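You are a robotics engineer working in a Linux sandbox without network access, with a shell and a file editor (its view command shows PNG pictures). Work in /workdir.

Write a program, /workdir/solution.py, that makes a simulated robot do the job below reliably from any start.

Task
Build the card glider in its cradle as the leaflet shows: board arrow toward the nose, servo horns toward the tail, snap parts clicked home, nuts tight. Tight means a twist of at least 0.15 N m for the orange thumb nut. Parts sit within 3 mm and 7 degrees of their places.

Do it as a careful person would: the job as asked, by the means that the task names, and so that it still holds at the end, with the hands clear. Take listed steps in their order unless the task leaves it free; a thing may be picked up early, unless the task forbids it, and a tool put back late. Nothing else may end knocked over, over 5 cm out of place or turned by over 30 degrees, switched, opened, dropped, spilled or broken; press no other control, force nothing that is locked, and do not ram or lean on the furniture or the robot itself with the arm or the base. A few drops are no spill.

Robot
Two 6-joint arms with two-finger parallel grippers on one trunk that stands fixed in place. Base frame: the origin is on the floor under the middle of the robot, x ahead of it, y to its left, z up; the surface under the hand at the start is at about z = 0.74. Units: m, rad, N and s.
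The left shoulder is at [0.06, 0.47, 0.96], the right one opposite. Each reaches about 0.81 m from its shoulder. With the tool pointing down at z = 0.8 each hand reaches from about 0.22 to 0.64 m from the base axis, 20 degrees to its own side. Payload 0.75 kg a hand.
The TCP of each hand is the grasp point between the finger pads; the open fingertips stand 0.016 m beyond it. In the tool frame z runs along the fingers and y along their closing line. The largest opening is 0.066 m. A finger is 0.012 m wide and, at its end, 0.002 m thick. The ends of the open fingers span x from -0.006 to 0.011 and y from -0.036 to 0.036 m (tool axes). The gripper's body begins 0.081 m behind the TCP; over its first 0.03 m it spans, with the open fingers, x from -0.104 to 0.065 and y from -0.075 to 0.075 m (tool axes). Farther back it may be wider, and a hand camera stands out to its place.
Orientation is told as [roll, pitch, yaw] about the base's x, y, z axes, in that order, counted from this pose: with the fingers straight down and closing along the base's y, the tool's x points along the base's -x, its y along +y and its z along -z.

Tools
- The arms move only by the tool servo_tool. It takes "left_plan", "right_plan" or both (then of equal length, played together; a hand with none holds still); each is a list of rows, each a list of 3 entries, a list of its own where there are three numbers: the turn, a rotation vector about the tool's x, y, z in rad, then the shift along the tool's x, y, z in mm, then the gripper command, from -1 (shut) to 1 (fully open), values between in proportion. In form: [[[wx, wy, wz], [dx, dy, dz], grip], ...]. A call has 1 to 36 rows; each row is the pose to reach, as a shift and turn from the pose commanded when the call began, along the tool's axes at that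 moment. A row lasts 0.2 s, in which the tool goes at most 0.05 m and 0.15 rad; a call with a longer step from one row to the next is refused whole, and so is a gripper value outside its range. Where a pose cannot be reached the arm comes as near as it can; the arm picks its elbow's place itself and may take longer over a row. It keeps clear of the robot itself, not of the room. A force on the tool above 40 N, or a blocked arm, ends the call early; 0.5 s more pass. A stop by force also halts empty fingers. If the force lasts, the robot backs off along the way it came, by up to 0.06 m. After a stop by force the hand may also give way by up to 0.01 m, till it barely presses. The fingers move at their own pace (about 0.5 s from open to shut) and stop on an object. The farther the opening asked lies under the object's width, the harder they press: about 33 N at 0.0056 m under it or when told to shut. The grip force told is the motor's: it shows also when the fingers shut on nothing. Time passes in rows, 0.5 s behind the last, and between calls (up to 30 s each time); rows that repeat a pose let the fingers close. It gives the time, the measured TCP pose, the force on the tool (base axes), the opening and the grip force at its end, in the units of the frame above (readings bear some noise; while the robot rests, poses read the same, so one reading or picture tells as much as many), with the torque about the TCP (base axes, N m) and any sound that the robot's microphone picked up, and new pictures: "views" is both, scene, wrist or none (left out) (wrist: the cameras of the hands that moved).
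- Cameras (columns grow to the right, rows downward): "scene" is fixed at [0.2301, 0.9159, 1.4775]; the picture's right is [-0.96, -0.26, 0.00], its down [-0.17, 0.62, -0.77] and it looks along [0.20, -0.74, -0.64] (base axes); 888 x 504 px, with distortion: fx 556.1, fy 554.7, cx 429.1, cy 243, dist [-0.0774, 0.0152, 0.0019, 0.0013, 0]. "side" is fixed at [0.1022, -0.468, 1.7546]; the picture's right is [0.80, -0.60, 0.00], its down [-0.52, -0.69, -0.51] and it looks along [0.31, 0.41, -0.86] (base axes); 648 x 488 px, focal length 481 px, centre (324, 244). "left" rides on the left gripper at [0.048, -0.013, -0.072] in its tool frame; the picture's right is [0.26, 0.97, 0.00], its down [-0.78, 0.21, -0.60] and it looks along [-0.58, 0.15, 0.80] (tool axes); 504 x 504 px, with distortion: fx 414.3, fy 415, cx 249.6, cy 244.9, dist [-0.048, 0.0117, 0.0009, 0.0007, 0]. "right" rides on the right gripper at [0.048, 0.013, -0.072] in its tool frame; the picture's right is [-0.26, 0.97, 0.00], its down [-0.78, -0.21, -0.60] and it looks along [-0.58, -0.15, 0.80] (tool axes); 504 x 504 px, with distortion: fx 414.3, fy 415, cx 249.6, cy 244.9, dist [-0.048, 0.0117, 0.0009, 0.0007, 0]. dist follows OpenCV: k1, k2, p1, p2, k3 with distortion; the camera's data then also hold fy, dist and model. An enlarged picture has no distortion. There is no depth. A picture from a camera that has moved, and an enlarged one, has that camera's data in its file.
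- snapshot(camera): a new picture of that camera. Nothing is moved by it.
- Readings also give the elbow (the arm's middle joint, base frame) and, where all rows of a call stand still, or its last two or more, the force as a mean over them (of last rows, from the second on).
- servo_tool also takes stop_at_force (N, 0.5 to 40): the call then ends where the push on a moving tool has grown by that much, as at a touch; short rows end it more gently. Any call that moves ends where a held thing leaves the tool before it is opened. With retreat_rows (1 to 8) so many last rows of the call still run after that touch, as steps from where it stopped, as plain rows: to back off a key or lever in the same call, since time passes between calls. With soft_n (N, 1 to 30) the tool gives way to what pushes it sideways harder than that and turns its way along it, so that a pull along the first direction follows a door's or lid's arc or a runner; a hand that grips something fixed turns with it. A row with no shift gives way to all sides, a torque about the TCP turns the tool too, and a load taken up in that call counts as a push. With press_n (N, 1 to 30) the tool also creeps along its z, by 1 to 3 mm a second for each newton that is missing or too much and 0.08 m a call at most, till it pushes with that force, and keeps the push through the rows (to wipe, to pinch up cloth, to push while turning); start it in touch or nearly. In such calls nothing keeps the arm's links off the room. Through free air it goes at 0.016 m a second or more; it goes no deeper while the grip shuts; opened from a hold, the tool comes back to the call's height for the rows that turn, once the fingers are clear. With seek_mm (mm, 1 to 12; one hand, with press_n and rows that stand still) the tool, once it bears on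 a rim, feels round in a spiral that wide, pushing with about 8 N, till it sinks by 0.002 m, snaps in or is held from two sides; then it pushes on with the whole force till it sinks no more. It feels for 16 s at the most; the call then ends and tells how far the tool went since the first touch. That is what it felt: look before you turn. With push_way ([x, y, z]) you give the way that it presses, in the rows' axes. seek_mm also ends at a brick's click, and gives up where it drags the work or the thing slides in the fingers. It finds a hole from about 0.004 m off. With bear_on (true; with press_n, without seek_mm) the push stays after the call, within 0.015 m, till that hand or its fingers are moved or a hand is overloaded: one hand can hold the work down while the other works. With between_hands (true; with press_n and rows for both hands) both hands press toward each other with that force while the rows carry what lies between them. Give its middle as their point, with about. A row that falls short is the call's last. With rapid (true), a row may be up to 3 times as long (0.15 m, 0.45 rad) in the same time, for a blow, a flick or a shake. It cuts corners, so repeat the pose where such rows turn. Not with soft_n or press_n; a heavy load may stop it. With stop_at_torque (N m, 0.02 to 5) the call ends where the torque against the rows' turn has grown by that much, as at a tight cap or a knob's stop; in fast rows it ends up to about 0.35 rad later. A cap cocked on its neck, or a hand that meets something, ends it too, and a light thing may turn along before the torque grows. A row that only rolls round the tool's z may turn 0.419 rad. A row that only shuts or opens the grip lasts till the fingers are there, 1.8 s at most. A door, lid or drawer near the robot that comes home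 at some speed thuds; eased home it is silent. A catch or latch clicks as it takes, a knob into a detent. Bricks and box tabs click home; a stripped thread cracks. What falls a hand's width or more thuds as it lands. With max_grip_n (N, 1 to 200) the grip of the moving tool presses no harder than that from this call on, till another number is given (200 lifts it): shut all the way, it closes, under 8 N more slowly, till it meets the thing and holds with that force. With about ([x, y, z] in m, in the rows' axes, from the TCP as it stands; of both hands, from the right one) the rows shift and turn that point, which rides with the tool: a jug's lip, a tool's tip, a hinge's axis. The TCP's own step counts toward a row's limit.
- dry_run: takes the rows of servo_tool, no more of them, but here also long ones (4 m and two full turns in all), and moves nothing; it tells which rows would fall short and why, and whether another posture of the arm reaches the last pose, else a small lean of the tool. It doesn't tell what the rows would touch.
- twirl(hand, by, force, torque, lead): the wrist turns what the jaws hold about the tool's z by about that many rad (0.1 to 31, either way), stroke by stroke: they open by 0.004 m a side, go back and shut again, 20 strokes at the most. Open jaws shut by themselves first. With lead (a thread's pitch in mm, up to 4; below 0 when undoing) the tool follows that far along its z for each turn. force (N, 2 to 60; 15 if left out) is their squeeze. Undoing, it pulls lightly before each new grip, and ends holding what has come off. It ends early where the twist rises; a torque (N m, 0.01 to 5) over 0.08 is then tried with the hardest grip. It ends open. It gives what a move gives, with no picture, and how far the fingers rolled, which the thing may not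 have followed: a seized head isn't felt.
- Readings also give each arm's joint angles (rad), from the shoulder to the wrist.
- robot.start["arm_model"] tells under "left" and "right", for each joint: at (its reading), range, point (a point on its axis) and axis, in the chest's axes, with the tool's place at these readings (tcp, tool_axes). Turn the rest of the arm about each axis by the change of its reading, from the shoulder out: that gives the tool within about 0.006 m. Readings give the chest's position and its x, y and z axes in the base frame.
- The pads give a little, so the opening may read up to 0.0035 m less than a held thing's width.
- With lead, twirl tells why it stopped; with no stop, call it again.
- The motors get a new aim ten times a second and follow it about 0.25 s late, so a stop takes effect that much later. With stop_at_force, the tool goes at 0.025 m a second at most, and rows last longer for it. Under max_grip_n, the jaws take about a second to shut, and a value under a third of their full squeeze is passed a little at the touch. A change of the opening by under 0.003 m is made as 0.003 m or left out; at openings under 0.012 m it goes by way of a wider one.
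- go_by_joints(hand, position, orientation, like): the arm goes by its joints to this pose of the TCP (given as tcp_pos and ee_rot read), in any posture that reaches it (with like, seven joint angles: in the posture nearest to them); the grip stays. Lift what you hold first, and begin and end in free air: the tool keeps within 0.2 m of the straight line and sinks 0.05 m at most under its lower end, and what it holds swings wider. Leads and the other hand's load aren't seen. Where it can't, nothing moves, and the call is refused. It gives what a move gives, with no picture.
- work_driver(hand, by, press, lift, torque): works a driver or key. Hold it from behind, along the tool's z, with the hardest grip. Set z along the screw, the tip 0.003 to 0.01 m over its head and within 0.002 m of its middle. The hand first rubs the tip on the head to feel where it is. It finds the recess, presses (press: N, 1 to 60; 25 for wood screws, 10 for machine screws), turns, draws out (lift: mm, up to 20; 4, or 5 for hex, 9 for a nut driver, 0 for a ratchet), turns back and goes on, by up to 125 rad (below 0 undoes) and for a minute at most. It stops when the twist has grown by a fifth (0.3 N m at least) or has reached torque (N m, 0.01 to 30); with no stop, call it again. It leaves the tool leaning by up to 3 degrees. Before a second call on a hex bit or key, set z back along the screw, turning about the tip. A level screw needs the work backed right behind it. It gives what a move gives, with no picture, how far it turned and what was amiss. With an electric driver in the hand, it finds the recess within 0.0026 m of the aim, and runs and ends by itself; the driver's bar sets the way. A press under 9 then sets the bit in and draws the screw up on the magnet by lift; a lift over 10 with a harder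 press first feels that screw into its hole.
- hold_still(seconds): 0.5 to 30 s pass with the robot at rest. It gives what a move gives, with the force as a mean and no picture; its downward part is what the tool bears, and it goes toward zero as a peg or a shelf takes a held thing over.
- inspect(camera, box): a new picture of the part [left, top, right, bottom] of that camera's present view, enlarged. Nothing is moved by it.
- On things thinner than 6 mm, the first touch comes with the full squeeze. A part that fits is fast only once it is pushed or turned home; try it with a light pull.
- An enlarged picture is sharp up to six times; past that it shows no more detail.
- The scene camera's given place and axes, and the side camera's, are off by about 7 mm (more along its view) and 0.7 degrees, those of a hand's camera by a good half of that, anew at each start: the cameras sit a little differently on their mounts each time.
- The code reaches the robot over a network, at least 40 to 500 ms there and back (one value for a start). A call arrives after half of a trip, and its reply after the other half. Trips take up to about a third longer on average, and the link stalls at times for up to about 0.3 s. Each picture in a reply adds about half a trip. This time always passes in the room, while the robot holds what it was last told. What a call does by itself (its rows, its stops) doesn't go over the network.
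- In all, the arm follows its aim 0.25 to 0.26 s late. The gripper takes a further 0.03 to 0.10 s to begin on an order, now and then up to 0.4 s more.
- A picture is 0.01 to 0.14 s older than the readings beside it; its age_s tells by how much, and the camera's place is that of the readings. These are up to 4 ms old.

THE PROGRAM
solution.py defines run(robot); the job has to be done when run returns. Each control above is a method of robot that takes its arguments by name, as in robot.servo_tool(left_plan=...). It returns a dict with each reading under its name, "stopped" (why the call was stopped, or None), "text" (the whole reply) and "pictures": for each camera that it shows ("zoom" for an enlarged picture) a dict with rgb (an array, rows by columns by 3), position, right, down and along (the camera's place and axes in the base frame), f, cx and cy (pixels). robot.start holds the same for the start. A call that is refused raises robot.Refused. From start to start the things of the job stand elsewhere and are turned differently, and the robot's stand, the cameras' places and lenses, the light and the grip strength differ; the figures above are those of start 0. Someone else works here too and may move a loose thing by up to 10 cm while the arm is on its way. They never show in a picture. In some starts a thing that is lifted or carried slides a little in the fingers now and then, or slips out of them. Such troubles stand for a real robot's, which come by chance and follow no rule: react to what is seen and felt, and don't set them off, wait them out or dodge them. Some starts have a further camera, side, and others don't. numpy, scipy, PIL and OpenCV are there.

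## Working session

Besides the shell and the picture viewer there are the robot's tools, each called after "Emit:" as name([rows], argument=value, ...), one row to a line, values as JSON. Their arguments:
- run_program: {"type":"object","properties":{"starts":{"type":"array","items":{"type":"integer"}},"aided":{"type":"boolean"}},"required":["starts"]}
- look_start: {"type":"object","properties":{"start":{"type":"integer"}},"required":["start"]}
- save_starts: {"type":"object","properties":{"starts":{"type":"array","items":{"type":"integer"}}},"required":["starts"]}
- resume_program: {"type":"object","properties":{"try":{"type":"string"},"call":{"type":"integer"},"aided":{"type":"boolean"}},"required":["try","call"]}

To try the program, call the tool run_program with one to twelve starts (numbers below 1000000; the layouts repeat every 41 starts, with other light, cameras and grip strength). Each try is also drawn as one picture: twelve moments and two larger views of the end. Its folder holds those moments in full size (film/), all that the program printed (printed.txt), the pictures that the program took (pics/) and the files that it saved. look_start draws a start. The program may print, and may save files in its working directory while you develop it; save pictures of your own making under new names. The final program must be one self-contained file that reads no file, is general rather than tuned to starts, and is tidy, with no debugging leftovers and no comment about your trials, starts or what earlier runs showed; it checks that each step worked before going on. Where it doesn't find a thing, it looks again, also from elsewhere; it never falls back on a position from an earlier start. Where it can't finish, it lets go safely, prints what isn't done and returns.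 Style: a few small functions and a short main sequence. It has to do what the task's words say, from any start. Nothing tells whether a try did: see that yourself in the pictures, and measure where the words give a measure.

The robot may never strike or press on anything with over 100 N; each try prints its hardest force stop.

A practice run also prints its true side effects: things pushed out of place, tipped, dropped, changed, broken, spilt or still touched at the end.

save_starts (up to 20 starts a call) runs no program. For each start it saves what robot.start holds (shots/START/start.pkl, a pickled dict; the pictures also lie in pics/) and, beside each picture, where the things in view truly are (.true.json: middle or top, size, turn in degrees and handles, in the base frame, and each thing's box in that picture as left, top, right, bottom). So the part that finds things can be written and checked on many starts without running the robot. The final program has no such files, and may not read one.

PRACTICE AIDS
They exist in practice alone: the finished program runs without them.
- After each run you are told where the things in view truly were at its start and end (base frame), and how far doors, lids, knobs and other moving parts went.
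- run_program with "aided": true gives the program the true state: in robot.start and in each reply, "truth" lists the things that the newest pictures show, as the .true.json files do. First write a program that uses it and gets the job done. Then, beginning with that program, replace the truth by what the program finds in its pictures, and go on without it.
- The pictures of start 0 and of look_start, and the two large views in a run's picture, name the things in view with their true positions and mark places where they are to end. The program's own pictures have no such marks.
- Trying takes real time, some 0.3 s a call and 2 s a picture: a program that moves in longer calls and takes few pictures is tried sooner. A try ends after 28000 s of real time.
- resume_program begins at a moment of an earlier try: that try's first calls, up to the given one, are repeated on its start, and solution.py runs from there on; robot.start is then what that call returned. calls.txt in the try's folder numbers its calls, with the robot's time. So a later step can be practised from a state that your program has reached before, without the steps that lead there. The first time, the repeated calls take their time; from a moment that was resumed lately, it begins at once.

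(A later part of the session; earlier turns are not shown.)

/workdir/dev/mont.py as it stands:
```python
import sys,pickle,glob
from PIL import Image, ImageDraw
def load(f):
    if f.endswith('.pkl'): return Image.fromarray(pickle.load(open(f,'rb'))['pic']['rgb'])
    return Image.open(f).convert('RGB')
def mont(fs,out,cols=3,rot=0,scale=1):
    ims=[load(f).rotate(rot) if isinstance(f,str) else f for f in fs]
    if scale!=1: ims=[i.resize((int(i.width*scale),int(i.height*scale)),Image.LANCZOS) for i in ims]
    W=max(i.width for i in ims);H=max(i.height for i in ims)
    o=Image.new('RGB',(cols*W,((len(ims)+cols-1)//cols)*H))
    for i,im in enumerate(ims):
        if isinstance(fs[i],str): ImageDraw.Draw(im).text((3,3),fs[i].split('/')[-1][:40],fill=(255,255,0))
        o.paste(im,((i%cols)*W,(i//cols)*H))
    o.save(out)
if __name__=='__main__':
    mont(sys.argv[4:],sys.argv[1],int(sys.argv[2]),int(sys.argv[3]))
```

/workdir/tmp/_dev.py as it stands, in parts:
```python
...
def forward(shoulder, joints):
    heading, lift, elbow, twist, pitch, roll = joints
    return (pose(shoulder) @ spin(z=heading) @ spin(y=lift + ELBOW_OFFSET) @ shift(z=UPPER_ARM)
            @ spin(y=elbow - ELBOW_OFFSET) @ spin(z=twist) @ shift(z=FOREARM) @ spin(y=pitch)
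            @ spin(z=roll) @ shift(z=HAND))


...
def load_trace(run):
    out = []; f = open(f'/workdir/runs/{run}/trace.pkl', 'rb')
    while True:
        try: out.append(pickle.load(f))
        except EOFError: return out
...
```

```bash
cd /workdir; cat src/08_plan.py src/09_work.py dev/hooks.py dev/m_a.py dev/m_j.py dev/env.py dev/build.py
```

```text
# ---------------------------------------------------------------- choosing how to take a part

# Where the fingertips go, the axis along which they close, the width there, and whether the hold suits fitting.
HOLDS = {
    'board': [((0, 0, 3), 'x', 40, True)],
    'receiver': [((0, 0, 8.5), 'x', 20, True), ((0, 0, 8.5), 'y', 34, True)],
    'battery': [((0, 0, 9), 'x', 30, True), ((0, 0, 9), 'y', 60, True)],
    'boom': [((69, 0, 8), 'y', 28, True), ((60, 0, 8), 'y', 28, True), ((0, 0, 8), 'y', 28, False),
             ((-59.5, 0, 29), 'x', 32, False)],
    'servo': [((2, 0, 20.5), 'y', 13, True), ((0, 0, 14), 'x', 38, False)],
    'tailplane': [((0, 0, 4.5), 'y', 22, True), ((0, 0, 2.5), 'x', 44, True)],
    'fin': [((0, 0, 4), 'y', 18, True), ((0, 0, 3.5), 'x', 44, True)],
    'left wing': [((0, 0, 2.5), 'x', 60, True), ((0, 0, 4.5), 'y', 28, False)],
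    'right wing': [((0, 0, 2.5), 'x', 60, True), ((0, 0, 4.5), 'y', 28, False)],
    'nut': [((0, 0, 8), 'y', 24, True)],
    'hatch': [((0, 0, 10), 'y', 12, True), ((0, 0, 10), 'x', 44, True)],
    'nose': [((-16, 0, 7), 'y', 56, True)]}
STAND_OFF, RELEASE_GAP = 70, 2.0


class Grasp:
    """A way to hold a part; `tool` is the tool's pose in the part's frame."""

    def __init__(self, kind, hold, flip, lean):
        point, axis, self.width, self.fits = hold
        self.tool = (shift(*point) @ shift(z=5 * abs(np.sin(lean))) @ spin(z=flip + (axis == 'x') * np.pi / 2)
                     @ spin(y=lean) @ DOWN @ inv(TIP))


@lru_cache(None)
def grasps(kind):
    return [Grasp(kind, hold, flip, lean * DEG)
            for hold in HOLDS[kind] for flip in (0, np.pi) for lean in np.arange(-180, 180, 7.5)]


def twins(kind, where):
    """The poses that a part cannot be told apart in."""
    count = SYMMETRY.get(kind, 1)
    return [where @ spin(z=2 * np.pi * i / count) for i in range(count)]


class Station:
    """A hand on a part at the place where it takes it up (`taking`) or lets it go."""

    def __init__(self, things, arm, grasp, where, taking):
        self.things, self.arm, self.grasp, self.where, self.taking = things, arm, grasp, where, taking
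        self.tool, self.opening = where @ grasp.tool, min(grasp.width + 2 * RELEASE_GAP, WIDEST)
        self.above = self.tool @ shift(z=-STAND_OFF) if taking else shift(z=45) @ self.tool
        lean = np.arccos(np.clip(-self.tool[2, 2], -1, 1)) / DEG
        self.effort = np.inf if lean > 62 or abs(self.tool[2, 1]) > 0.2 else arm.strain(self.tool) + (lean / 35) ** 2

    def room(self, opening):
        return min(hand_room(self.things, pose(share * (self.above - self.tool)[:3, 3]) @ self.tool, opening)
                   for share in (0, 0.2, 0.5))

    @cached_property
    def cost(self):
        """The effort, and a price for a tight squeeze; also settles how wide the fingers come down."""
        if self.effort == np.inf or self.arm.strain(self.above) == np.inf:
            return np.inf
        room = -np.inf if self.taking else self.room(self.opening) + 0.5
        for side in (7, 4.5, 2.7) if self.taking else ():
            opening = min(self.grasp.width + 2 * side, WIDEST)
            if room < min(side - 2.5, 1):
                room, self.opening = max((room, self.opening), (min(self.room(opening), side - 2.5), opening))
        return self.effort + 1.5 * max(1 - room, 0) ** 2 if room > -1.5 else np.inf


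def stations(things, arms, grasps, poses, taking):
    every = (Station(things, arm, grasp, where, taking) for arm, grasp, where in itertools.product(arms, grasps, poses)
             if (where @ grasp.tool)[2, 2] < -0.45)
    return sorted((station for station in every if station.effort < np.inf), key=lambda station: station.effort)


def cheapest(chains):
    """The chain of stations that costs least, or None if none will do."""
    best, least = None, np.inf
    for chain in sorted(chains, key=lambda chain: sum(station.effort for station in chain)):
        if sum(station.effort for station in chain) > least:
            break
        if all(station.cost < least for station in chain) and sum(station.cost for station in chain) < least:
            best, least = chain, sum(station.cost for station in chain)
    return best


def free_spots(things, part):
    """Upright poses on free table, the nearest first."""
    places = itertools.product(range(240, 660, 40), range(-440, 560, 40))
    for place in sorted(places, key=lambda place: norm(part.middle[:2] - place)):
        if clearance(things, np.array([(*place, TABLE_Z + 5)]))[0] > 30:
            for yaw in range(0, 360 // SYMMETRY.get(part.kind, 1), 30):
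                where = lying(part.shape, place, yaw * DEG)
                points = carry(where, part.shape.points)
                if points[:, 0].min() > 215 and clearance(things, points).min() > 20:
                    yield where


def plan(bench, part, seats):
    """The stations by which a part gets to one of the seats: two, or four if it has to be set down on the way."""
    things, every = bench.things(but=part), grasps(part.kind)
    starts = stations(things, bench.arms, every, twins(part.kind, part.where), True)
    ends = stations(things, bench.arms, [grasp for grasp in every if grasp.fits], seats, False)
    direct = cheapest((a, b) for a in starts for b in ends if a.arm is b.arm and a.grasp is b.grasp)
    if direct and sum(station.cost for station in direct) < 8:
        return direct
    starts = [station for station in starts if station.grasp.tool[2, 2] < -0.55]
    starts, ends = ([*itertools.islice((station for station in group if station.cost < 15), 8)] for group in (starts, ends))
    chains = [direct] if direct else []
    for where in free_spots(things, part) if starts and ends else ():
        firsts = [(a, Station(things, a.arm, a.grasp, where, False)) for a in starts]
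        seconds = [(Station(things, b.arm, b.grasp, where, True), b) for b in ends]
        chains += [a + b for a in firsts for b in seconds if a[1].effort + b[0].effort < 5]
        if len(chains) > 600:
            break
    return cheapest(chains)


# ---------------------------------------------------------------- taking and fitting parts

# The leaflet's order: what goes where in the frame of the fuselage or of the boom, and from how high it meets its seat.
STEPS = [
    ('board', 'fuselage', (-4, 0, 33), 7.3), ('receiver', 'fuselage', (-54, 0, 24.5), 6.5),
    ('battery', 'fuselage', (48, 0, 24.5), 6.5), ('boom', 'fuselage', (-170.5, 0, 29), 14.3),
    ('servo', 'fuselage', (-45, 57, 32.2), 19), ('servo', 'fuselage', (-45, -57, 32.2), 19),
    ('servo', 'boom', (33.5, 0, 3), 19), ('servo', 'boom', (-10.5, 0, 3), 19),
    ('tailplane', 'boom', (-59.5, 0, 22), 22), ('fin', 'boom', (-59.5, 0, 32), 12),
    ('left wing', 'fuselage', (18, 58, 43), 22.3), ('right wing', 'fuselage', (18, -58, 43), 22.3),
    ('nut', 'fuselage', (33, 58, 53), 12.3), ('nut', 'fuselage', (33, -58, 53), 12.3),
    ('hatch', 'fuselage', (0, 0, 48), 5), ('nose', 'fuselage', (115, 0, 29), 14.3)]


def sight_again(bench, picture, part, reach):
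    """Finds a loose part near where it was last seen; tells whether it is there."""
    others = bench.around(picture, but=part)
    clear = picture.clear & ~picture.covered(others[1:], 2)
    guesses = [part.where @ spin(z=yaw * DEG) for yaw in ((0, 7, -7) if reach > 5 else (0,))]
    found = best_part(picture, part.kind, guesses, others, clear, reach)
    log('again', part.kind, found.score, gap(part.where, found.where))  #D
    show(picture, [(part.shape, found.where)], others, part.kind)  #D
    if found.score > 0.5:
        part.where = found.where
    return found.score > 0.5


def sight_held(bench, picture, spread=doubt((1.5, 0.7, 1.5), (1, 3, 1), TIP)):
    """Measures how the held part sits in the fingers."""
    arm, others = picture.arm, bench.around(picture, but=picture.arm.held)
    frame = np.kron(np.eye(2), arm.in_hand[:3, :3].T)
    frame[:3, 3:] = -frame[:3, :3] @ np.cross(arm.in_hand[:3, 3], np.eye(3)).T
    fit = Fit(picture, arm.held.shape, picture.tool @ arm.in_hand, frame @ spread @ frame.T, others, (24, 10, 5))
    log('held', arm.held.kind, fit.score, fit.count, gap(inv(arm.in_hand) @ TIP, inv(fit.where) @ picture.tool @ TIP))  #D
    show(picture, [(arm.held.shape, fit.where)], others, 'held')  #D
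    arm.in_hand = inv(picture.tool) @ fit.where
    return fit.score


def take(bench, part, station):
    """Picks a part up from the table."""
    arm, grasp = station.arm, station.grasp
    twin = inv(part.where) @ station.where
    arm.set_grip(WIDEST)
    travel(bench, arm, station.above)
    if not sight_again(bench, arm.look(), part, 20):
        raise Trouble(f'the {part.kind} is not where it was')
    arm.grip = station.opening
    arm.settle(part.where @ twin @ grasp.tool @ shift(z=-25), 1.5, 3, 0.5)
    sight_again(bench, arm.look(), part, 4)
    arm.settle(part.where @ twin @ grasp.tool, 1.0, 4)
    log('at grasp', gap(part.where @ twin @ grasp.tool, arm.tool))  #D
    arm.set_grip(0)
    log('shut', arm.opening, grasp.width)  #D
    arm.held, arm.in_hand = part, inv(grasp.tool)
    bench.loose.remove(part)
    arm.follow(arm.line(shift(z=35) @ arm.tool), 0.4)


def sight_base(bench, picture, base):
    """The pose of the fuselage or the boom as this picture has it."""
    cradle = sight_cradle(bench, picture)
    cradle = bench.cradle if cradle is None else cradle
    if base == 'fuselage':
        return cradle
    boom = next(part for part in bench.fitted if part.kind == 'boom')
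    others = bench.around(picture, but=boom)
    fit = Fit(picture, boom.shape, cradle @ boom.where, doubt(1.5, 0.7), others, (20, 8, 4))
    log('boom', fit.score, fit.count, gap(cradle @ boom.where, fit.where))  #D
    show(picture, [(boom.shape, fit.where)], others, 'boom')  #D
    return fit.where


def line_up(bench, arm, base, seat, height):
    """Brings the held part to this height over its seat, by looking at both; gives the tool's pose for the seated part."""
    for looks in range(5):
        picture = arm.look()
        target = sight_base(bench, picture, base) @ seat
        sight_held(bench, picture)
        off = gap(target, picture.tool @ arm.in_hand)
        log('OFF', off)  #D
        goal = target @ inv(arm.in_hand)
        if looks and arm.miss(shift(z=off[2]) @ goal) < 0.45 and abs(off[2] - height) < 1.5:
            break
        arm.settle(shift(z=height) @ goal, 0.35, 5)
        log('settled', gap(shift(z=height) @ goal @ TIP, arm.tool @ TIP))  #D
    return goal


def let_go(arm, opening):
    arm.set_grip(opening)
    arm.held = None
    arm.follow(arm.line(shift(z=45) @ arm.tool), 0.4)



# ---- dev hooks
import pickle, time, copy, sys, os
from PIL import Image
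np.set_printoptions(linewidth=220, suppress=True, precision=2)
DEV = {'calls': 0, 'pics': 0, 'clock': 0.0, 't0': time.time(), 'save': True, 'truth': None, 'shows': True}
def fmt(x):
    if isinstance(x, np.ndarray) and x.shape == (6,): return '[%.2f %.2f %.2f | %.2f %.2f %.2f]' % tuple(np.r_[x[:3], x[3:] / DEG])
    if isinstance(x, (float, np.floating)): return '%.2f' % x
    return str(x)
def log(*a): print('%4d p%03d %5.0fs' % (DEV['calls'], DEV['pics'] - 1, DEV['clock']), *map(fmt, a), flush=True, file=LOG)
LOG = open('log.txt', 'a') if '/runs/' in os.getcwd() else sys.stdout
def overlay(picture, scene, others, k=2):
    im = cv2.resize(picture.rgb, None, fx=k, fy=k, interpolation=cv2.INTER_CUBIC)
    for i, (sh, w) in enumerate(scene):
        e = Edges(picture, sh, w, scene[:i] + scene[i + 1:] + [o for o in others if not any(o[0] is s[0] and norm(o[1][:3, 3] - s[1][:3, 3]) < 12 for s in scene)], 4)
        for u in e.at: cv2.circle(im, tuple(int(x) for x in np.round(((u + 0.5) * k - 0.5) * 8)), 8, [(255, 0, 0), (255, 255, 0), (0, 255, 255), (255, 0, 255)][i % 4], -1, cv2.LINE_AA, 3)
    return Image.fromarray(im).rotate(180)
def show(picture, scene, others, tag):
    if DEV['shows']:
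        os.makedirs('ov', exist_ok=True); overlay(picture, scene, others).save('ov/p%03d_%s.jpg' % (picture.number, tag.replace(' ', '_')), quality=85)
_pinit = Picture.__init__
def _pic(self, data, arm):
    _pinit(self, data, arm); self.rgb = np.asarray(data['rgb'], np.uint8); self.number = DEV['pics']; DEV['pics'] += 1
    if DEV['save']:
        os.makedirs('rec', exist_ok=True)
        d = dict(data); d['rgb'] = cv2.imencode('.png', self.rgb)[1]
        pickle.dump({'data': d, 'side': arm.side, 'state': dump_state(DEV['bench'])}, open('rec/p%03d.pkl' % self.number, 'wb'))
Picture.__init__ = _pic
class Spy:
    def __init__(s, robot): s.r = robot; s.start = robot.start; s.Refused = robot.Refused
    def __getattr__(s, name):
        def call(**kw):
            r = getattr(s.r, name)(**kw); DEV['calls'] += 1; DEV['clock'] = r.get('clock', DEV['clock']); DEV['last'] = r
            if r.get('truth'): DEV['truth'] = r['truth']
            extra = [l for l in r['text'].split('\n') if l and not l.startswith(('clock', 'left_', 'right_', 'chest', 'pictures', 'truth')) and 'joints allow a turn' not in l]
            if extra or r.get('stopped'): log('   >>', name, r.get('stopped'), ' / '.join(l for l in extra if l != r.get('stopped'))[:400])
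            return r
        return call
def dump_part(p): return None if p is None else {k: v for k, v in p.__dict__.items() if k != 'shape'}
def load_part(d):
    if d is None: return None
    p = Part.__new__(Part); p.__dict__.update(d); p.shape = SHAPES[p.kind]; return p
def dump_state(b):
    return copy.deepcopy({'cal': b.calibration.__dict__, 'loose': [dump_part(p) for p in b.loose], 'fitted': [dump_part(p) for p in b.fitted],
            'rest': {k: v for k, v in b.__dict__.items() if k not in ('robot', 'calibration', 'arms', 'loose', 'fitted')},
            'arms': [{k: (dump_part(v) if k == 'held' else v) for k, v in a.__dict__.items() if k not in ('robot', 'calibration')} for a in b.arms],
            'dev': {k: DEV[k] for k in ('calls', 'pics', 'truth')}})
def load_state(d, robot=None):
    d = copy.deepcopy(d); b = Bench.__new__(Bench); b.robot = robot; b.calibration = Calibration(); b.calibration.__dict__.update(d['cal']); b.__dict__.update(d['rest'])
    b.loose, b.fitted = [load_part(p) for p in d['loose']], [load_part(p) for p in d['fitted']]; b.arms = []
    for s in d['arms']:
        a = Arm.__new__(Arm); a.__dict__.update(s); a.held = load_part(a.held); a.robot = robot; a.calibration = b.calibration; b.arms.append(a)
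    DEV.update(d['dev']); DEV['bench'] = b
    return b
def checkpoint(b, tag=''):
    os.makedirs('ck', exist_ok=True); pickle.dump(dump_state(b), open('ck/c%d.pkl' % DEV['calls'], 'wb')); log('CHECKPOINT', tag, 'real %.0f cpu %.0f' % (time.time() - DEV['t0'], time.process_time()))
_binit = Bench.__init__
def _bench(self, robot):
    _binit(self, Spy(robot)); DEV['bench'] = self; DEV['truth'] = robot.start.get('truth')
Bench.__init__ = _bench
def load_pic(f):
    d = pickle.load(open(f, 'rb')); b = load_state(d['state']); d['data']['rgb'] = cv2.imdecode(d['data']['rgb'], 1); DEV['save'] = False
    return b, Picture(d['data'], b.arms[d['side'] == 'right'])
NAMES = {'glider control board': 'board', 'glider receiver': 'receiver', 'glider battery': 'battery', 'glider tail boom': 'boom', 'glider servo': 'servo', 'card tailplane': 'tailplane', 'card tail fin': 'fin', 'left card wing': 'left wing', 'right card wing': 'right wing', 'orange thumb nut': 'nut', 'clear glider hatch': 'hatch', 'glider nose': 'nose'}
def truth_error(p, truth):
    ts = [t for t in truth if NAMES.get(t['name']) == p.kind]
    if not ts: return None
    t = min(ts, key=lambda t: norm(1000 * np.array(t['centre']) - p.middle)); m = 360 / SYMMETRY.get(p.kind, 1)
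    return np.r_[p.middle - 1000 * np.array(t['centre']), (np.arctan2(p.where[1, 0], p.where[0, 0]) / DEG - t['yaw'] + m / 2) % m - m / 2, np.arccos(np.clip(p.where[2, 2], -1, 1)) / DEG - t['tilt']]

_play = Arm.play
TRACE = open('trace.pkl', 'ab') if '/runs/' in os.getcwd() else None
def _traced(self, aims, views='none', **options):
    before, was = self.joints, self.aim; r = _play(self, aims, views, **options)
    if TRACE: pickle.dump({'call': DEV['calls'], 'side': self.side, 'was': was, 'aims': np.array(aims), 'before': before, 'joints': self.joints, 'q': r[self.side + '_joint angles'], 'F': r[self.side + '_force'], 'T': r[self.side + '_ft_torque'], 'clock': r['clock'], 'opt': options, 'w': self.opening, 'tag': DEV.get('tag')}, TRACE); TRACE.flush()
    return r
Arm.play = _traced
def load_trace(run):
    out = []; f = open(f'/workdir/runs/{run}/trace.pkl', 'rb')
    while True:
        try: out.append(pickle.load(f))
        except EOFError: return out
def resume(robot, run, call):
    return load_state(pickle.load(open(f'/workdir/runs/{run}/ck/c{call}.pkl', 'rb')), Spy(robot))
def resume(robot, run, call):
    st = robot.start; b = load_state(pickle.load(open(f'/workdir/runs/{run}/ck/c{call}.pkl', 'rb')), Spy(robot)); return b
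def state(arm, tag, goal):
    r = DEV['last']; log(tag, gap(goal @ inv(inv(arm.in_hand)), arm.tool @ arm.in_hand), 'F', np.round(r[arm.side + '_force'], 1), 'w %.1f' % arm.opening)
def run(robot):
    b = Bench(robot)
    for arm in b.arms:
        calibrate(b, arm); survey(b, arm)
    for kind, base, at, entry in STEPS[:3]:
        checkpoint(b, kind)
        part = next(p for p in b.loose if p.kind == kind)
        chain = plan(b, part, twins(kind, b.cradle @ shift(*at)))
        if not chain or len(chain) > 2: log('no direct plan'); continue
        arm = chain[0].arm; seat = inv(b.cradle) @ chain[1].where
        take(b, part, chain[0])
        sight_held(b, arm.look())
        travel(b, arm, shift(z=entry + 18) @ b.cradle @ seat @ inv(arm.in_hand))
        goal = line_up(b, arm, base, seat, entry + 3)
        checkpoint(b, 'lined up'); state(arm, 'before', goal)
        way = (forward(arm.shoulder, arm.aim) @ inv(forward(arm.shoulder, arm.joints)) @ np.eye(4))[:3, :3]
        way = arm.tool[:3, :3].T @ (0, 0, -1)
        arm.play([arm.aim] * 3, press_n=20, seek_mm=3, push_way=way.tolist())
        state(arm, 'pushed', goal)
        pic = arm.look(); t = sight_base(b, pic, base) @ seat; sight_held(b, pic); log('SEATED', gap(t, pic.tool @ arm.in_hand))
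        j = arm.joints; arm.set_grip(chain[1].opening); state(arm, 'opened', goal); arm.held = None
        arm.aim = j; arm.play(arm.between(j, arm.joints_for(shift(z=45) @ arm.tool_at(j)), 0.4)); state(arm, 'lifted', goal)
        arm.resync(); state(arm, 'resynced', goal)
        part.where = seat; b.fitted.append(part)
        arm.set_grip(WIDEST); pic = arm.look(); t = sight_base(b, pic, base) @ seat
        f = Fit(pic, part.shape, t, doubt(2, 2), b.around(pic, but=part), (24, 10, 5)); log('FINAL', f.score, gap(t, f.where)); show(pic, [(part.shape, f.where)], b.around(pic, but=part), 'final')
    checkpoint(b)
def run(robot):
    b = Bench(robot); arm = b.arms[0]; rng = np.random.default_rng(int(1000 * abs(robot.start['left_tcp_pos'][0])))
    travel(b, arm, shift(420, 90, 900) @ spin(z=0.5) @ spin(y=-0.25) @ DOWN)
    d = np.array([4, 14, 9, 4, 5, 4]) / 1000
    DEV['tag'] = 'stair'
    for s in [0.5] * 5 + [0.15] * 8 + [0, 0] + [-0.5] * 3 + [-0.15] * 12 + [0, 0]: arm.play([arm.aim + s * d])
    DEV['tag'] = 'rand'
    for i in range(40):
        step = rng.choice([-1, 1], 6) * (rng.uniform(0, 3.0, 6) * d + 0.002); n = [1, 1, 3, 6][i % 4]
        arm.play(list(np.linspace(arm.aim, arm.aim + step, n + 1)[1:]))
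        if i % 8 == 0: arm.play([arm.aim] * 3)
    DEV['tag'] = 'dither'
    for i in range(12):
        c = arm.aim + rng.normal(size=6) * 0.003
        arm.play([c + d * a * (-1) ** k for k, a in enumerate(np.linspace(1.8, 0.6, 10)) for _ in range(1 + i % 2)] + [c])
import sys,glob,os,json
for _k in ('OMP_NUM_THREADS','OPENBLAS_NUM_THREADS'): os.environ[_k]='1'
sys.path.insert(0,'/workdir/dev')
from build import source
from mont import mont
open('/workdir/tmp/_dev.py','w').write(source(True)+open('/workdir/dev/hooks.py').read())
exec(compile(open('/workdir/tmp/_dev.py').read(),'/workdir/tmp/_dev.py','exec'))
def truth_of(start): 
    out=[]
    for f in sorted(glob.glob(f'/workdir/shots/{start%41}/pics/*.true.json')):
        for t in json.load(open(f))['things']:
            if not any(t['name']==o['name'] and t['centre']==o['centre'] for o in out): out.append(t)
    return out
class Refused(Exception): pass
class Fake:
    """kinematic stand-in"""
    Refused=Refused
    def __init__(s,start=0):
        s.start=pickle.load(open(f'/workdir/shots/{start}/start.pkl','rb')); s.r=dict(s.start); s.r['text']=''; s.t=0
    def servo_tool(s,views='none',**kw):
        for h in ('left','right'):
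            if h+'_plan' in kw:
                rows=kw[h+'_plan']; w,d,g=rows[-1]; s.t+=0.5+0.2*len(rows)
                prev=np.eye(4)
                for w_,d_,_ in rows:
                    P=nudge(np.r_[d_,w_]); e=gap(prev,P); assert norm(e[:3])<=50 and norm(e[3:])<=0.15,e; prev=P
                P=pose(1000*np.array(s.r[h+'_tcp_pos']),Rotation.from_euler('xyz',s.r[h+'_ee_rot']).as_matrix())@DOWN@nudge(np.r_[d,w])@inv(DOWN)
                s.r=dict(s.r); s.r[h+'_tcp_pos']=P[:3,3]/1000; s.r[h+'_ee_rot']=Rotation.from_matrix(P[:3,:3]).as_euler('xyz'); s.r[h+'_gripper_width']=(g+1)*0.033; s.r['clock']=s.t
        return s.r
"""usage: build.py [devmain]  -> solution.py (final when no argument)"""
import sys,glob,re
def source(dev):
    s=''.join(open(f).read() for f in sorted(glob.glob('/workdir/src/*.py')))
    if not dev: s=''.join(l for l in s.splitlines(True) if not l.rstrip().endswith('#D'))
    return s
if __name__=='__main__':
    dev=len(sys.argv)>1
    s=source(dev)
    if dev:
        s="import os\nfor _k in ('OMP_NUM_THREADS','OPENBLAS_NUM_THREADS'): os.environ[_k]='1'\n"+s+open('/workdir/dev/hooks.py').read()
        if sys.argv[1]!='-': s+=open(sys.argv[1]).read()
    open('/workdir/solution.py','w').write(s.rstrip()+'\n'); compile(s,'solution.py','exec'); print(len(s.splitlines()),'lines')
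```

View /workdir/start0/pics/000_scene.png

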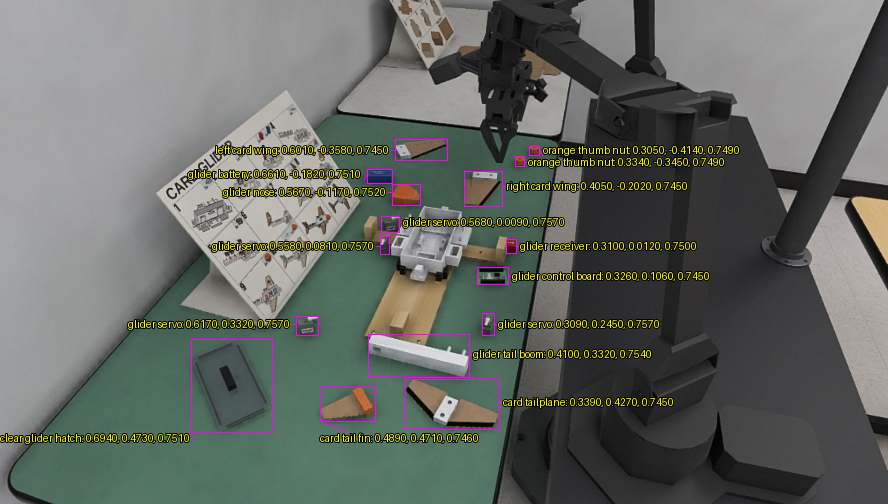

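```bash
cd /workdir; cat runs/011_start3/log.txt | sed -n '/CHECKPOINT board/,$p' | cut -c1-260 | head -150; ls runs/011_start3
```

```text
  47 p020   137s CHECKPOINT board real 212 cpu 58
  48 p020   139s swing right False 0 38.16
  49 p020   142s swing left False 0 36.79
  51 p021   147s again board 0.79 [5.79 5.64 -1.56 | -0.12 -0.12 -0.45]
  55 p022   153s again board 0.77 [0.21 0.27 0.26 | -0.23 0.29 -0.03]
  59 p022   159s at grasp [-1.11 1.83 0.07 | -0.37 -0.18 0.13]
  60 p022   160s shut 38.90 40
  62 p023   162s held board 0.69 550 [-1.05 0.18 0.69 | -0.34 -0.48 0.14]
  62 p023   162s swing left False 35 10.00
  66 p024   174s cradle left 0.71 821 [-0.28 -0.30 0.42 | -0.08 -0.09 -0.22] prior 1.97
  66 p024   174s held board 0.72 550 [0.05 -0.01 -0.11 | 0.10 0.05 0.01]
  66 p024   174s OFF [0.11 3.19 26.16 | 0.88 -0.00 0.75]
  71 p024   182s settled [0.05 -1.39 1.53 | 0.50 0.02 0.30]
  72 p025   183s cradle left 0.67 832 [-0.18 -0.41 0.09 | -0.03 -0.02 -0.20] prior 1.86
  72 p025   183s held board 0.74 550 [-0.09 0.01 0.06 | -0.03 -0.02 -0.01]
  72 p025   183s OFF [-1.49 0.39 8.84 | 0.01 0.52 -0.23]
  77 p025   190s settled [1.99 1.08 -2.26 | -0.16 0.18 -0.13]
  78 p026   191s cradle left 0.68 874 [-0.37 -0.33 0.29 | -0.09 -0.02 -0.13] prior 1.82
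  78 p026   191s held board 0.72 550 [-0.04 -0.01 0.06 | -0.06 -0.12 -0.01]
  78 p026   191s OFF [1.21 1.69 12.86 | 0.35 -0.13 0.07]
  83 p026   198s settled [1.87 1.03 -2.69 | 0.00 0.07 0.01]
  84 p027   198s cradle left 0.67 871 [-0.43 -0.20 0.40 | -0.05 -0.08 -0.02] prior 1.80
  84 p027   198s held board 0.71 550 [-0.03 -0.01 0.05 | -0.04 -0.12 -0.07]
  84 p027   198s OFF [1.33 1.67 13.49 | 0.15 -0.01 -0.18]
  89 p027   206s settled [-2.28 -2.26 1.44 | 0.57 -0.63 -0.09]
  90 p028   207s cradle left 0.67 842 [-0.32 -0.20 0.18 | -0.02 -0.06 -0.11] prior 1.79
  90 p028   207s held board 0.73 549 [0.08 -0.03 -0.20 | 0.20 0.31 0.08]
  90 p028   207s OFF [-2.19 -2.07 8.82 | -0.97 0.34 0.31]
  95 p028   214s settled [2.25 3.90 -3.23 | -0.65 0.32 0.03]
  95 p028   214s CHECKPOINT lined up real 336 cpu 67
  95 p028   214s before [3.94 1.84 13.80 | 0.32 -0.64 -0.11] F [-2.5  2.4  2.7] w 38.9
  96 p028   231s    >> servo_tool None the left tool went since the first touch: [0.0012, -0.0013, -0.0008]
  96 p028   231s pushed [6.32 4.12 6.30 | 1.55 -1.30 -1.16] F [ 7.5 -8.8 12.1] w 38.9
  97 p029   232s cradle left 0.57 790 [0.47 0.60 -0.10 | -0.09 0.13 -0.30] prior 1.78
  97 p029   232s held board 0.74 543 [0.05 0.02 0.58 | -0.12 1.43 -0.04]
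  97 p029   232s SEATED [5.39 3.12 7.10 | 0.18 -1.34 -0.99]
  98 p029   235s opened [3.65 1.15 0.16 | 0.63 -0.75 -1.19] F [ 0.  -0.2  3.5] w 43.9
  99 p029   236s lifted [-2.57 -4.07 21.43 | -0.95 1.02 -0.40] F [ 1.3 -2.5 -8.1] w 43.9
 100 p029   237s resynced [-3.44 -5.18 17.86 | -1.24 1.19 -0.34] F [ 1.4 -0.6  3.6] w 43.9
 102 p030   239s cradle left 0.64 980 [-0.71 0.19 0.05 | -0.11 -0.11 -0.01] prior 1.77
 102 p030   239s FINAL 0.16 [-0.23 3.03 -0.31 | -1.91 -1.85 -0.02]
 102 p030   239s CHECKPOINT receiver real 393 cpu 69
 103 p030   241s swing left False 35 7.74
 107 p031   253s again receiver 0.61 [-4.15 -9.09 -0.67 | -0.14 -0.00 -0.50]
 111 p032   259s again receiver 0.65 [-0.91 -0.12 -2.21 | 0.35 0.47 -0.35]
 115 p032   264s at grasp [-1.20 1.62 1.20 | -0.08 -0.21 0.16]
 116 p032   266s shut 18.80 20
 118 p033   268s held receiver 0.68 229 [-1.21 0.14 1.25 | -0.01 -0.10 0.09]
 118 p033   268s swing left False 70 11.65
 122 p034   280s cradle left 0.59 791 [-0.11 0.58 0.26 | 0.10 -0.49 0.12] prior 1.79
 122 p034   280s held receiver 0.58 229 [0.03 0.10 -0.12 | -0.68 -0.11 -0.02]
 122 p034   280s OFF [-2.31 0.05 27.02 | -0.65 -0.58 -0.13]
 127 p034   287s settled [-1.10 -1.88 0.51 | 0.28 -0.23 0.02]
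 128 p035   288s cradle left 0.61 666 [-0.37 0.36 0.18 | 0.04 -0.34 0.11] prior 1.80
 128 p035   288s held receiver 0.51 229 [0.50 0.10 0.17 | -0.53 2.08 -0.47]
 128 p035   288s OFF [1.86 1.65 8.77 | 2.25 -0.77 -0.41]
 129 p035   290s settled [0.05 -0.14 0.01 | 0.01 -0.24 -0.04]
 130 p036   291s cradle left 0.61 710 [-0.10 0.27 0.20 | 0.23 -0.32 0.06] prior 1.79
 130 p036   291s held receiver 0.52 229 [-0.19 -0.04 -0.01 | 0.16 -0.70 0.13]
 130 p036   291s OFF [0.27 -0.29 9.63 | -0.28 0.16 0.19]
 135 p036   298s settled [0.55 0.77 0.65 | -0.06 0.38 0.14]
 136 p037   299s cradle left 0.63 696 [-0.36 0.38 0.00 | 0.23 -0.24 0.14] prior 1.78
 136 p037   299s held receiver 0.54 229 [-0.21 0.03 0.05 | -0.12 -0.70 0.07]
 136 p037   299s OFF [-1.09 -1.05 9.19 | -1.07 -0.01 -0.12]
 137 p037   301s settled [0.01 0.16 -0.12 | -0.08 -0.04 0.17]
 138 p038   302s cradle left 0.62 699 [-0.17 0.42 0.17 | 0.15 -0.33 0.07] prior 1.77
 138 p038   302s held receiver 0.52 229 [0.29 0.02 0.01 | -0.18 1.07 -0.14]
 138 p038   302s OFF [-0.31 0.71 9.47 | 1.04 -0.13 -0.27]
 143 p038   309s settled [-1.32 -2.09 0.88 | 0.30 -0.20 -0.33]
 143 p038   309s CHECKPOINT lined up real 512 cpu 77
 143 p038   309s before [2.04 1.18 8.37 | 0.21 -0.25 0.37] F [-3.3  4.3  1.5] w 18.8
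 144 p038   327s    >> servo_tool None the left tool went since the first touch: [0.0001, -0.0003, -0.0003]
 144 p038   327s pushed [-0.67 0.13 -0.43 | -0.40 0.17 -0.54] F [ 6.2 -6.5 11.1] w 18.8
 145 p039   328s cradle left 0.58 635 [0.15 0.05 -0.79 | 0.06 0.12 -0.10] prior 1.78
 145 p039   328s held receiver 0.61 205 [-0.33 0.01 -0.02 | -0.07 -0.90 0.07]
 145 p039   328s SEATED [-0.21 -0.49 0.24 | -1.49 0.58 -0.35]
 146 p039   330s opened [-1.20 0.40 -0.49 | -0.71 0.25 -1.25] F [ 1.7 -1.6  8.8] w 23.8
 147 p039   331s lifted [5.92 8.68 19.66 | 1.59 -1.61 0.05] F [ 1.5 -1.8 -8.3] w 23.8
 148 p039   332s resynced [6.58 10.05 16.55 | 1.88 -1.89 0.02] F [ 0.4 -2.   3.8] w 23.8
 150 p040   334s cradle left 0.28 1023 [-0.14 -0.68 -0.77 | -0.12 -0.13 0.01] prior 1.76
 150 p040   334s   cradle not taken
 150 p040   334s FINAL 0.60 [3.61 1.34 4.26 | 0.23 2.74 0.06]
 150 p040   334s CHECKPOINT battery real 566 cpu 79
 151 p040   336s swing left False 35 -2.27
 153 p040   343s swing right False 0 46.82
 155 p041   347s again battery 0.63 [-5.17 10.77 -0.74 | 0.26 -0.02 0.85]
 158 p042   351s again battery 0.71 [-0.22 -0.93 -0.84 | -0.45 0.15 -0.13]
 160 p042   355s at grasp [-0.04 0.05 0.77 | 0.28 0.25 -0.28]
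 161 p042   356s shut 29.00 30
 163 p043   359s held battery 0.53 336 [0.18 -0.13 0.92 | 0.32 0.33 -0.15]
 163 p043   359s swing right False 70 9.00
 165 p044   364s cradle right 0.27 267 [0.65 2.81 0.72 | 0.31 0.09 0.14] prior 2.10
 165 p044   364s   cradle not taken
 165 p044   364s held battery 0.51 336 [-0.23 0.01 0.01 | -0.10 -0.16 -0.05]
 165 p044   364s OFF [-1.69 -2.36 22.41 | -0.12 -0.20 0.39]
 170 p044   371s settled [-4.51 -1.10 -1.01 | 0.09 -0.11 0.39]
 171 p045   372s cradle right 0.41 281 [0.61 -1.02 2.89 | -0.37 0.08 0.40] prior 2.10
 171 p045   372s   cradle not taken
 171 p045   372s held battery 0.46 336 [0.05 -0.03 0.02 | 0.14 0.11 0.05]
 171 p045   372s OFF [0.85 3.58 12.87 | 0.23 0.31 -0.21]
 176 p045   378s settled [-0.49 -0.94 0.93 | -0.06 0.01 0.03]
 177 p046   379s cradle right 0.30 328 [0.63 0.30 2.05 | 0.14 0.11 0.15] prior 2.10
 177 p046   379s   cradle not taken
 177 p046   379s held battery 0.43 297 [-0.48 -0.01 -0.31 | 0.03 -1.07 -0.07]
 177 p046   379s OFF [1.16 0.49 7.74 | -1.14 0.02 0.01]
 182 p046   386s settled [0.38 -0.13 0.85 | -0.09 0.28 -0.02]
 183 p047   387s cradle right 0.29 345 [-0.20 0.32 2.11 | 0.30 0.29 0.09] prior 2.10
 183 p047   387s   cradle not taken
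 183 p047   387s held battery 0.40 297 [0.14 0.02 0.14 | 0.01 0.34 0.07]
 183 p047   387s OFF [0.25 0.17 8.77 | 0.06 0.03 0.13]
 183 p047   387s CHECKPOINT lined up real 662 cpu 85
 183 p047   387s before [0.25 0.17 8.77 | 0.06 0.03 0.13] F [-10.1 -17.1   1.9] w 29.0
 184 p047   392s    >> servo_tool stopped in row 3 (right hand): it sank and bears again, or is held from two sides; the commanded pose is now the measured one the right tool went since the first touch: [0.0057, 0.0004, -0.0051] / stopped in row 3 (right hand)
 184 p047   392s pushed [-0.97 7.08 2.82 | 1.66 0.00 0.16] F [-0.4  0.5  2.6] w 29.0
 185 p048   392s cradle right 0.24 242 [0.59 0.98 0.74 | -0.39 -0.20 0.07] prior 2.11
 185 p048   392s   cradle not taken
 185 p048   392s held battery 0.38 294 [0.40 0.14 0.32 | -0.31 3.14 0.50]
 185 p048   392s SEATED [-0.72 7.93 3.41 | 4.79 -0.57 0.54]
 186 p048   394s opened [-1.46 7.72 2.63 | 1.67 0.15 0.11] F [5.  6.9 0.4] w 34.0
 187 p048   395s lifted [3.33 7.00 30.72 | 0.86 -1.00 0.03] F [ 1.5  1.9 -7.9] w 34.0
 188 p048   396s resynced [4.93 5.15 25.44 | 0.45 -1.34 -0.08] F [1.7 3.2 3.6] w 34.0
 190 p049   398s cradle right 0.25 460 [1.28 1.27 -0.12 | -0.21 0.20 0.67] prior 2.10
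 190 p049   398s   cradle not taken
 190 p049   398s FINAL 0.36 [-0.82 -1.17 4.49 | 3.47 -0.26 0.27]
 190 p049   398s CHECKPOINT  real 685 cpu 86
calls.txt
ck
film
film.png
log.txt
ov
pics
printed.txt
rec
solution.py
```

```bash
cd /workdir; cat tmp/t7.py; cat dev/py; cat > tmp/t8.py <<'E'
from env import *
tr=load_trace('012_start3'); sh=np.array([60,470,960.])
np.set_printoptions(precision=1)
for t in tr:
    if t['tag']!='stair': continue
    q=np.array(t['q']); q=np.array([-q[0],q[1],q[3],-q[4],q[5],-q[6]])
    A=forward(sh,t['aims'][-1]); M=forward(sh,t['joints']); Q=forward(sh,q)
    print(t['call'],'lagIK',1000*(t['joints']-t['aims'][-1]),'lagQ',1000*(q-t['aims'][-1]),'dP',(M-A)[:3,3],'dPq',(Q-A)[:3,3],'F',np.array(t['F']))
E
timeout 100 dev/py tmp/t8.py
```

```text
from env import *
T=load_trace(sys.argv[1]); f=lambda v:' '.join('%6.1f'%x for x in v)
S=np.array([60,470,960.])
def rq(q): return np.array([-q[0],q[1],q[3],-q[4],q[5],-q[6]])
def cart(a,b):
    A,B=forward(S,a),forward(S,b); return np.r_[B[:3,3]-A[:3,3],1000*Rotation.from_matrix(B[:3,:3]@A[:3,:3].T).as_rotvec()]
for t in T[1:36]:
    print('%-5s'%t['tag'],'q-ik',f(1000*(rq(t['q'])-t['joints'])),' cart lag',f(cart(t['aims'][-1],t['joints'])),' F',f(t['F']))
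print(T[5]['q'],T[5]['joints'].tolist())
#!/bin/bash
ulimit -v 2500000
PYTHONPATH=$PYTHONPATH:/workdir/dev exec python "$@"
3 lagIK [-2.8 -6.2 -4.1 -6.2  2.2 -1.7] lagQ [-2.3 -3.8 -6.8 -6.4  3.7 -0.7] dP [-1.3 -2.5  4.1] dPq [-1.  -2.6  3.7] F [-6.6  7.3  1.5]
4 lagIK [-1.1 -7.9 -7.9 -8.9  2.9 -0.3] lagQ [-1.3 -4.8 -9.3 -8.4  3.2  0.3] dP [-0.4 -3.   6. ] dPq [-0.4 -3.1  4.8] F [ 0.7 -2.7  4.9]
5 lagIK [ -2.8  -2.9 -11.8  -5.3   2.5  -2. ] lagQ [ -3.3  -1.8 -13.8  -5.4   3.7  -1.7] dP [ 0.  -3.9  4.7] dPq [-0.  -4.3  4.7] F [-1.5  1.9  2. ]
6 lagIK [ -1.7  -2.  -14.6  -6.1   3.9   1.2] lagQ [ -1.3   0.2 -18.3  -7.4   7.2   1.3] dP [ 0.7 -3.9  5. ] dPq [ 0.7 -4.1  4.8] F [-2.4  2.5  2.5]
7 lagIK [ -1.   -1.2 -16.2  -9.3   7.6   3.5] lagQ [ -0.3   0.2 -17.8  -9.4   7.7   5.3] dP [ 0.3 -3.7  4.8] dPq [ 0.7 -3.8  4.5] F [-2.8  2.7  2.2]
8 lagIK [ -1.3  -3.6 -13.1  -9.3   5.6   3. ] lagQ [ -0.9  -1.9 -15.2 -10.    4.9   4.7] dP [ 0.  -3.7  5.1] dPq [ 0.4 -4.1  4.8] F [ 1.  -2.4  3.4]
9 lagIK [ -2.5  -2.  -10.6  -5.9   7.4   2.5] lagQ [ -1.5  -1.  -11.5  -7.6   6.2   4.1] dP [-0.7 -2.8  3.8] dPq [-0.3 -3.   3.4] F [-5.6  6.4  1.3]
10 lagIK [-2.9 -4.6 -9.3 -6.3  4.5  1.5] lagQ [ -2.1  -3.1 -11.9  -8.2   5.4   3.5] dP [-0.6 -3.4  4.7] dPq [-0.4 -3.6  4.6] F [ 1.6 -3.4  4.5]
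11 lagIK [-3.8 -6.4  0.3 -5.6 -4.7  0.4] lagQ [-2.7 -5.2 -2.2 -6.8 -4.3  2.9] dP [-1.4 -3.1  2.9] dPq [-0.9 -3.3  2.9] F [ 2.2 -3.9  3.5]
12 lagIK [-4.4 -7.3 -2.6 -4.  -3.5 -1. ] lagQ [-3.3 -7.3 -3.6 -5.4 -5.1  2.3] dP [-1.  -3.7  4.2] dPq [-0.4 -3.9  4.4] F [-0.8  0.3  2.9]
13 lagIK [-1.3 -4.5 -3.4 -6.4  6.2  0.4] lagQ [ 0.1 -4.4 -4.9 -8.   5.2  1.7] dP [-1.3 -1.2  3. ] dPq [-0.7 -1.4  3.3] F [-9.1 11.1  1.2]
14 lagIK [-1.8 -6.3 -3.6 -6.9  4.  -0.4] lagQ [-0.5 -4.5 -6.3 -8.6  4.4  1.1] dP [-1.2 -2.   3.9] dPq [-0.6 -2.1  3.6] F [-6.1  6.2  2.9]
15 lagIK [-1.7 -5.  -4.8 -6.9  2.8 -1.4] lagQ [-1.1 -2.6 -7.6 -7.2  3.7  0.5] dP [-0.8 -2.3  3.6] dPq [-0.4 -2.5  3.1] F [-5.3  7.   2.5]
16 lagIK [-1.7 -4.9 -4.7 -6.8  2.5 -1.5] lagQ [-1.1 -2.6 -7.6 -7.2  3.7  0.5] dP [-0.8 -2.3  3.5] dPq [-0.4 -2.5  3.1] F [-5.3  6.4  2.1]
17 lagIK [-1.7 -4.8 -4.6 -6.8  2.3 -1.6] lagQ [-1.1 -2.6 -7.6 -7.2  3.7  0.5] dP [-0.8 -2.3  3.4] dPq [-0.4 -2.5  3.1] F [-5.3  6.1  2.2]
18 lagIK [ 0.5  2.3 -0.3 -5.   2.9  0.8] lagQ [ 0.9  4.4 -3.1 -5.2  4.2  2.5] dP [-1.   0.2 -1.3] dPq [-0.7  0.1 -1.6] F [-2.4  3.4 -0.5]
19 lagIK [ 1.3  9.4  1.7 -1.3  6.8  1.5] lagQ [ 2.9 11.4 -0.6 -3.2  6.7  4.5] dP [-1.4  2.5 -5.3] dPq [-0.7  2.4 -5.7] F [-5.4  7.5 -2.5]
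20 lagIK [ 2.1 16.3  2.8 -3.5  0.2  0.7] lagQ [ 2.9 18.4  0.9 -3.2  0.2  0.5] dP [-1.2  2.2 -9.3] dPq [-0.6  2.2 -9.9] F [ 6.7 -9.3 -3.1]
21 lagIK [ 2.4 18.9  1.1 -3.2  4.  -0.2] lagQ [ 1.5 20.5  0.2 -4.6  2.9  1.1] dP [ -1.3   2.7 -10.2] dPq [ -1.7   2.  -10.8] F [-2.4  2.6 -5.1]
22 lagIK [ 2.3 19.8 -1.5 -3.4  5.9  1.3] lagQ [ 2.1 20.6 -3.4 -5.   5.7  1.7] dP [-1.1  2.4 -9.9] dPq [-1.1  1.7 -9.9] F [-1.6  3.3 -5.5]
23 lagIK [ 2.8 20.8  0.6 -4.1  5.4  1.4] lagQ [ 2.7 22.7 -2.1 -4.4  6.4  2.3] dP [ -1.4   3.  -11. ] dPq [ -1.2   2.6 -11.3] F [ 0.7 -1.2 -5.4]
24 lagIK [ 3.2 23.3 -4.3 -6.8  6.6  2.4] lagQ [ 3.3 24.8 -5.7 -7.8  7.2  2.9] dP [ -1.    2.1 -11.1] dPq [ -1.1   1.9 -11.5] F [  8.4 -10.2  -4.7]
25 lagIK [ 3.7 25.5 -3.8 -6.2  8.1  3. ] lagQ [ 3.9 26.9 -4.4 -7.2  5.9  3.5] dP [ -1.1   2.8 -12.3] dPq [ -0.9   2.4 -13. ] F [ 2.8 -3.3 -6.6]
26 lagIK [ 1.3 22.6 -1.  -4.2  3.  -3.8] lagQ [ 1.5 24.  -3.  -4.6  3.7 -0.9] dP [ -1.4   1.7 -11.6] dPq [ -1.2   1.5 -11.8] F [ 10.9 -13.1  -3.1]
27 lagIK [ 0.2 23.8  0.7 -3.7  3.1 -2.7] lagQ [ 0.1 26.1 -1.7 -4.   4.4 -2.3] dP [ -2.1   1.8 -12.7] dPq [ -2.1   1.6 -13.2] F [ 5.4 -6.3 -6.6]
28 lagIK [ 1.2 22.9  0.4 -6.2  3.  -1.6] lagQ [ 0.7 26.2 -2.3 -7.4  5.2 -1.7] dP [ -2.    1.7 -12.3] dPq [ -2.3   1.4 -13.3] F [  7.7 -10.4  -4. ]
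29 lagIK [ 1.7 24.5  0.6 -5.9  3.5 -0.6] lagQ [ 1.3 26.3 -3.  -6.8  5.9 -1.1] dP [ -1.9   2.2 -13.1] dPq [ -2.    1.6 -13.1] F [-0.1 -0.4 -6.8]
30 lagIK [ 2.5 24.  -1.5 -7.3  3.3  5.2] lagQ [ 1.9 25.4 -3.6 -7.2  4.7  6.5] dP [ -1.4   1.8 -12.4] dPq [ -1.5   1.4 -12.5] F [  8.6 -11.1  -4.1]
31 lagIK [ 2.9 26.4 -1.6 -6.8  5.3  5.9] lagQ [ 2.5 27.5 -2.3 -6.6  3.4  7.1] dP [ -1.5   2.4 -13.6] dPq [ -1.3   1.8 -14. ] F [ 3.8 -5.3 -5.8]
32 lagIK [ 2.3 24.6  1.5 -3.9  2.6  3.2] lagQ [ 3.1 25.6 -0.9 -5.   4.2  4.7] dP [ -1.4   2.6 -13.4] dPq [ -1.1   2.5 -13.3] F [ 7.7 -9.7 -4.7]
33 lagIK [ 2.4 23.1  3.1 -4.1  0.5  3.3] lagQ [ 3.1 25.6 -0.9 -5.   2.2  4.7] dP [ -1.4   2.5 -13.1] dPq [ -0.8   2.2 -13.3] F [ 6.7 -9.6 -3.9]
34 lagIK [ 2.5 23.   2.2 -4.2  1.4  3.7] lagQ [ 3.1 25.6 -0.9 -5.   2.2  4.7] dP [ -1.3   2.5 -12.8] dPq [ -0.8   2.2 -13.3] F [ 7.7 -8.4 -4.2]
```

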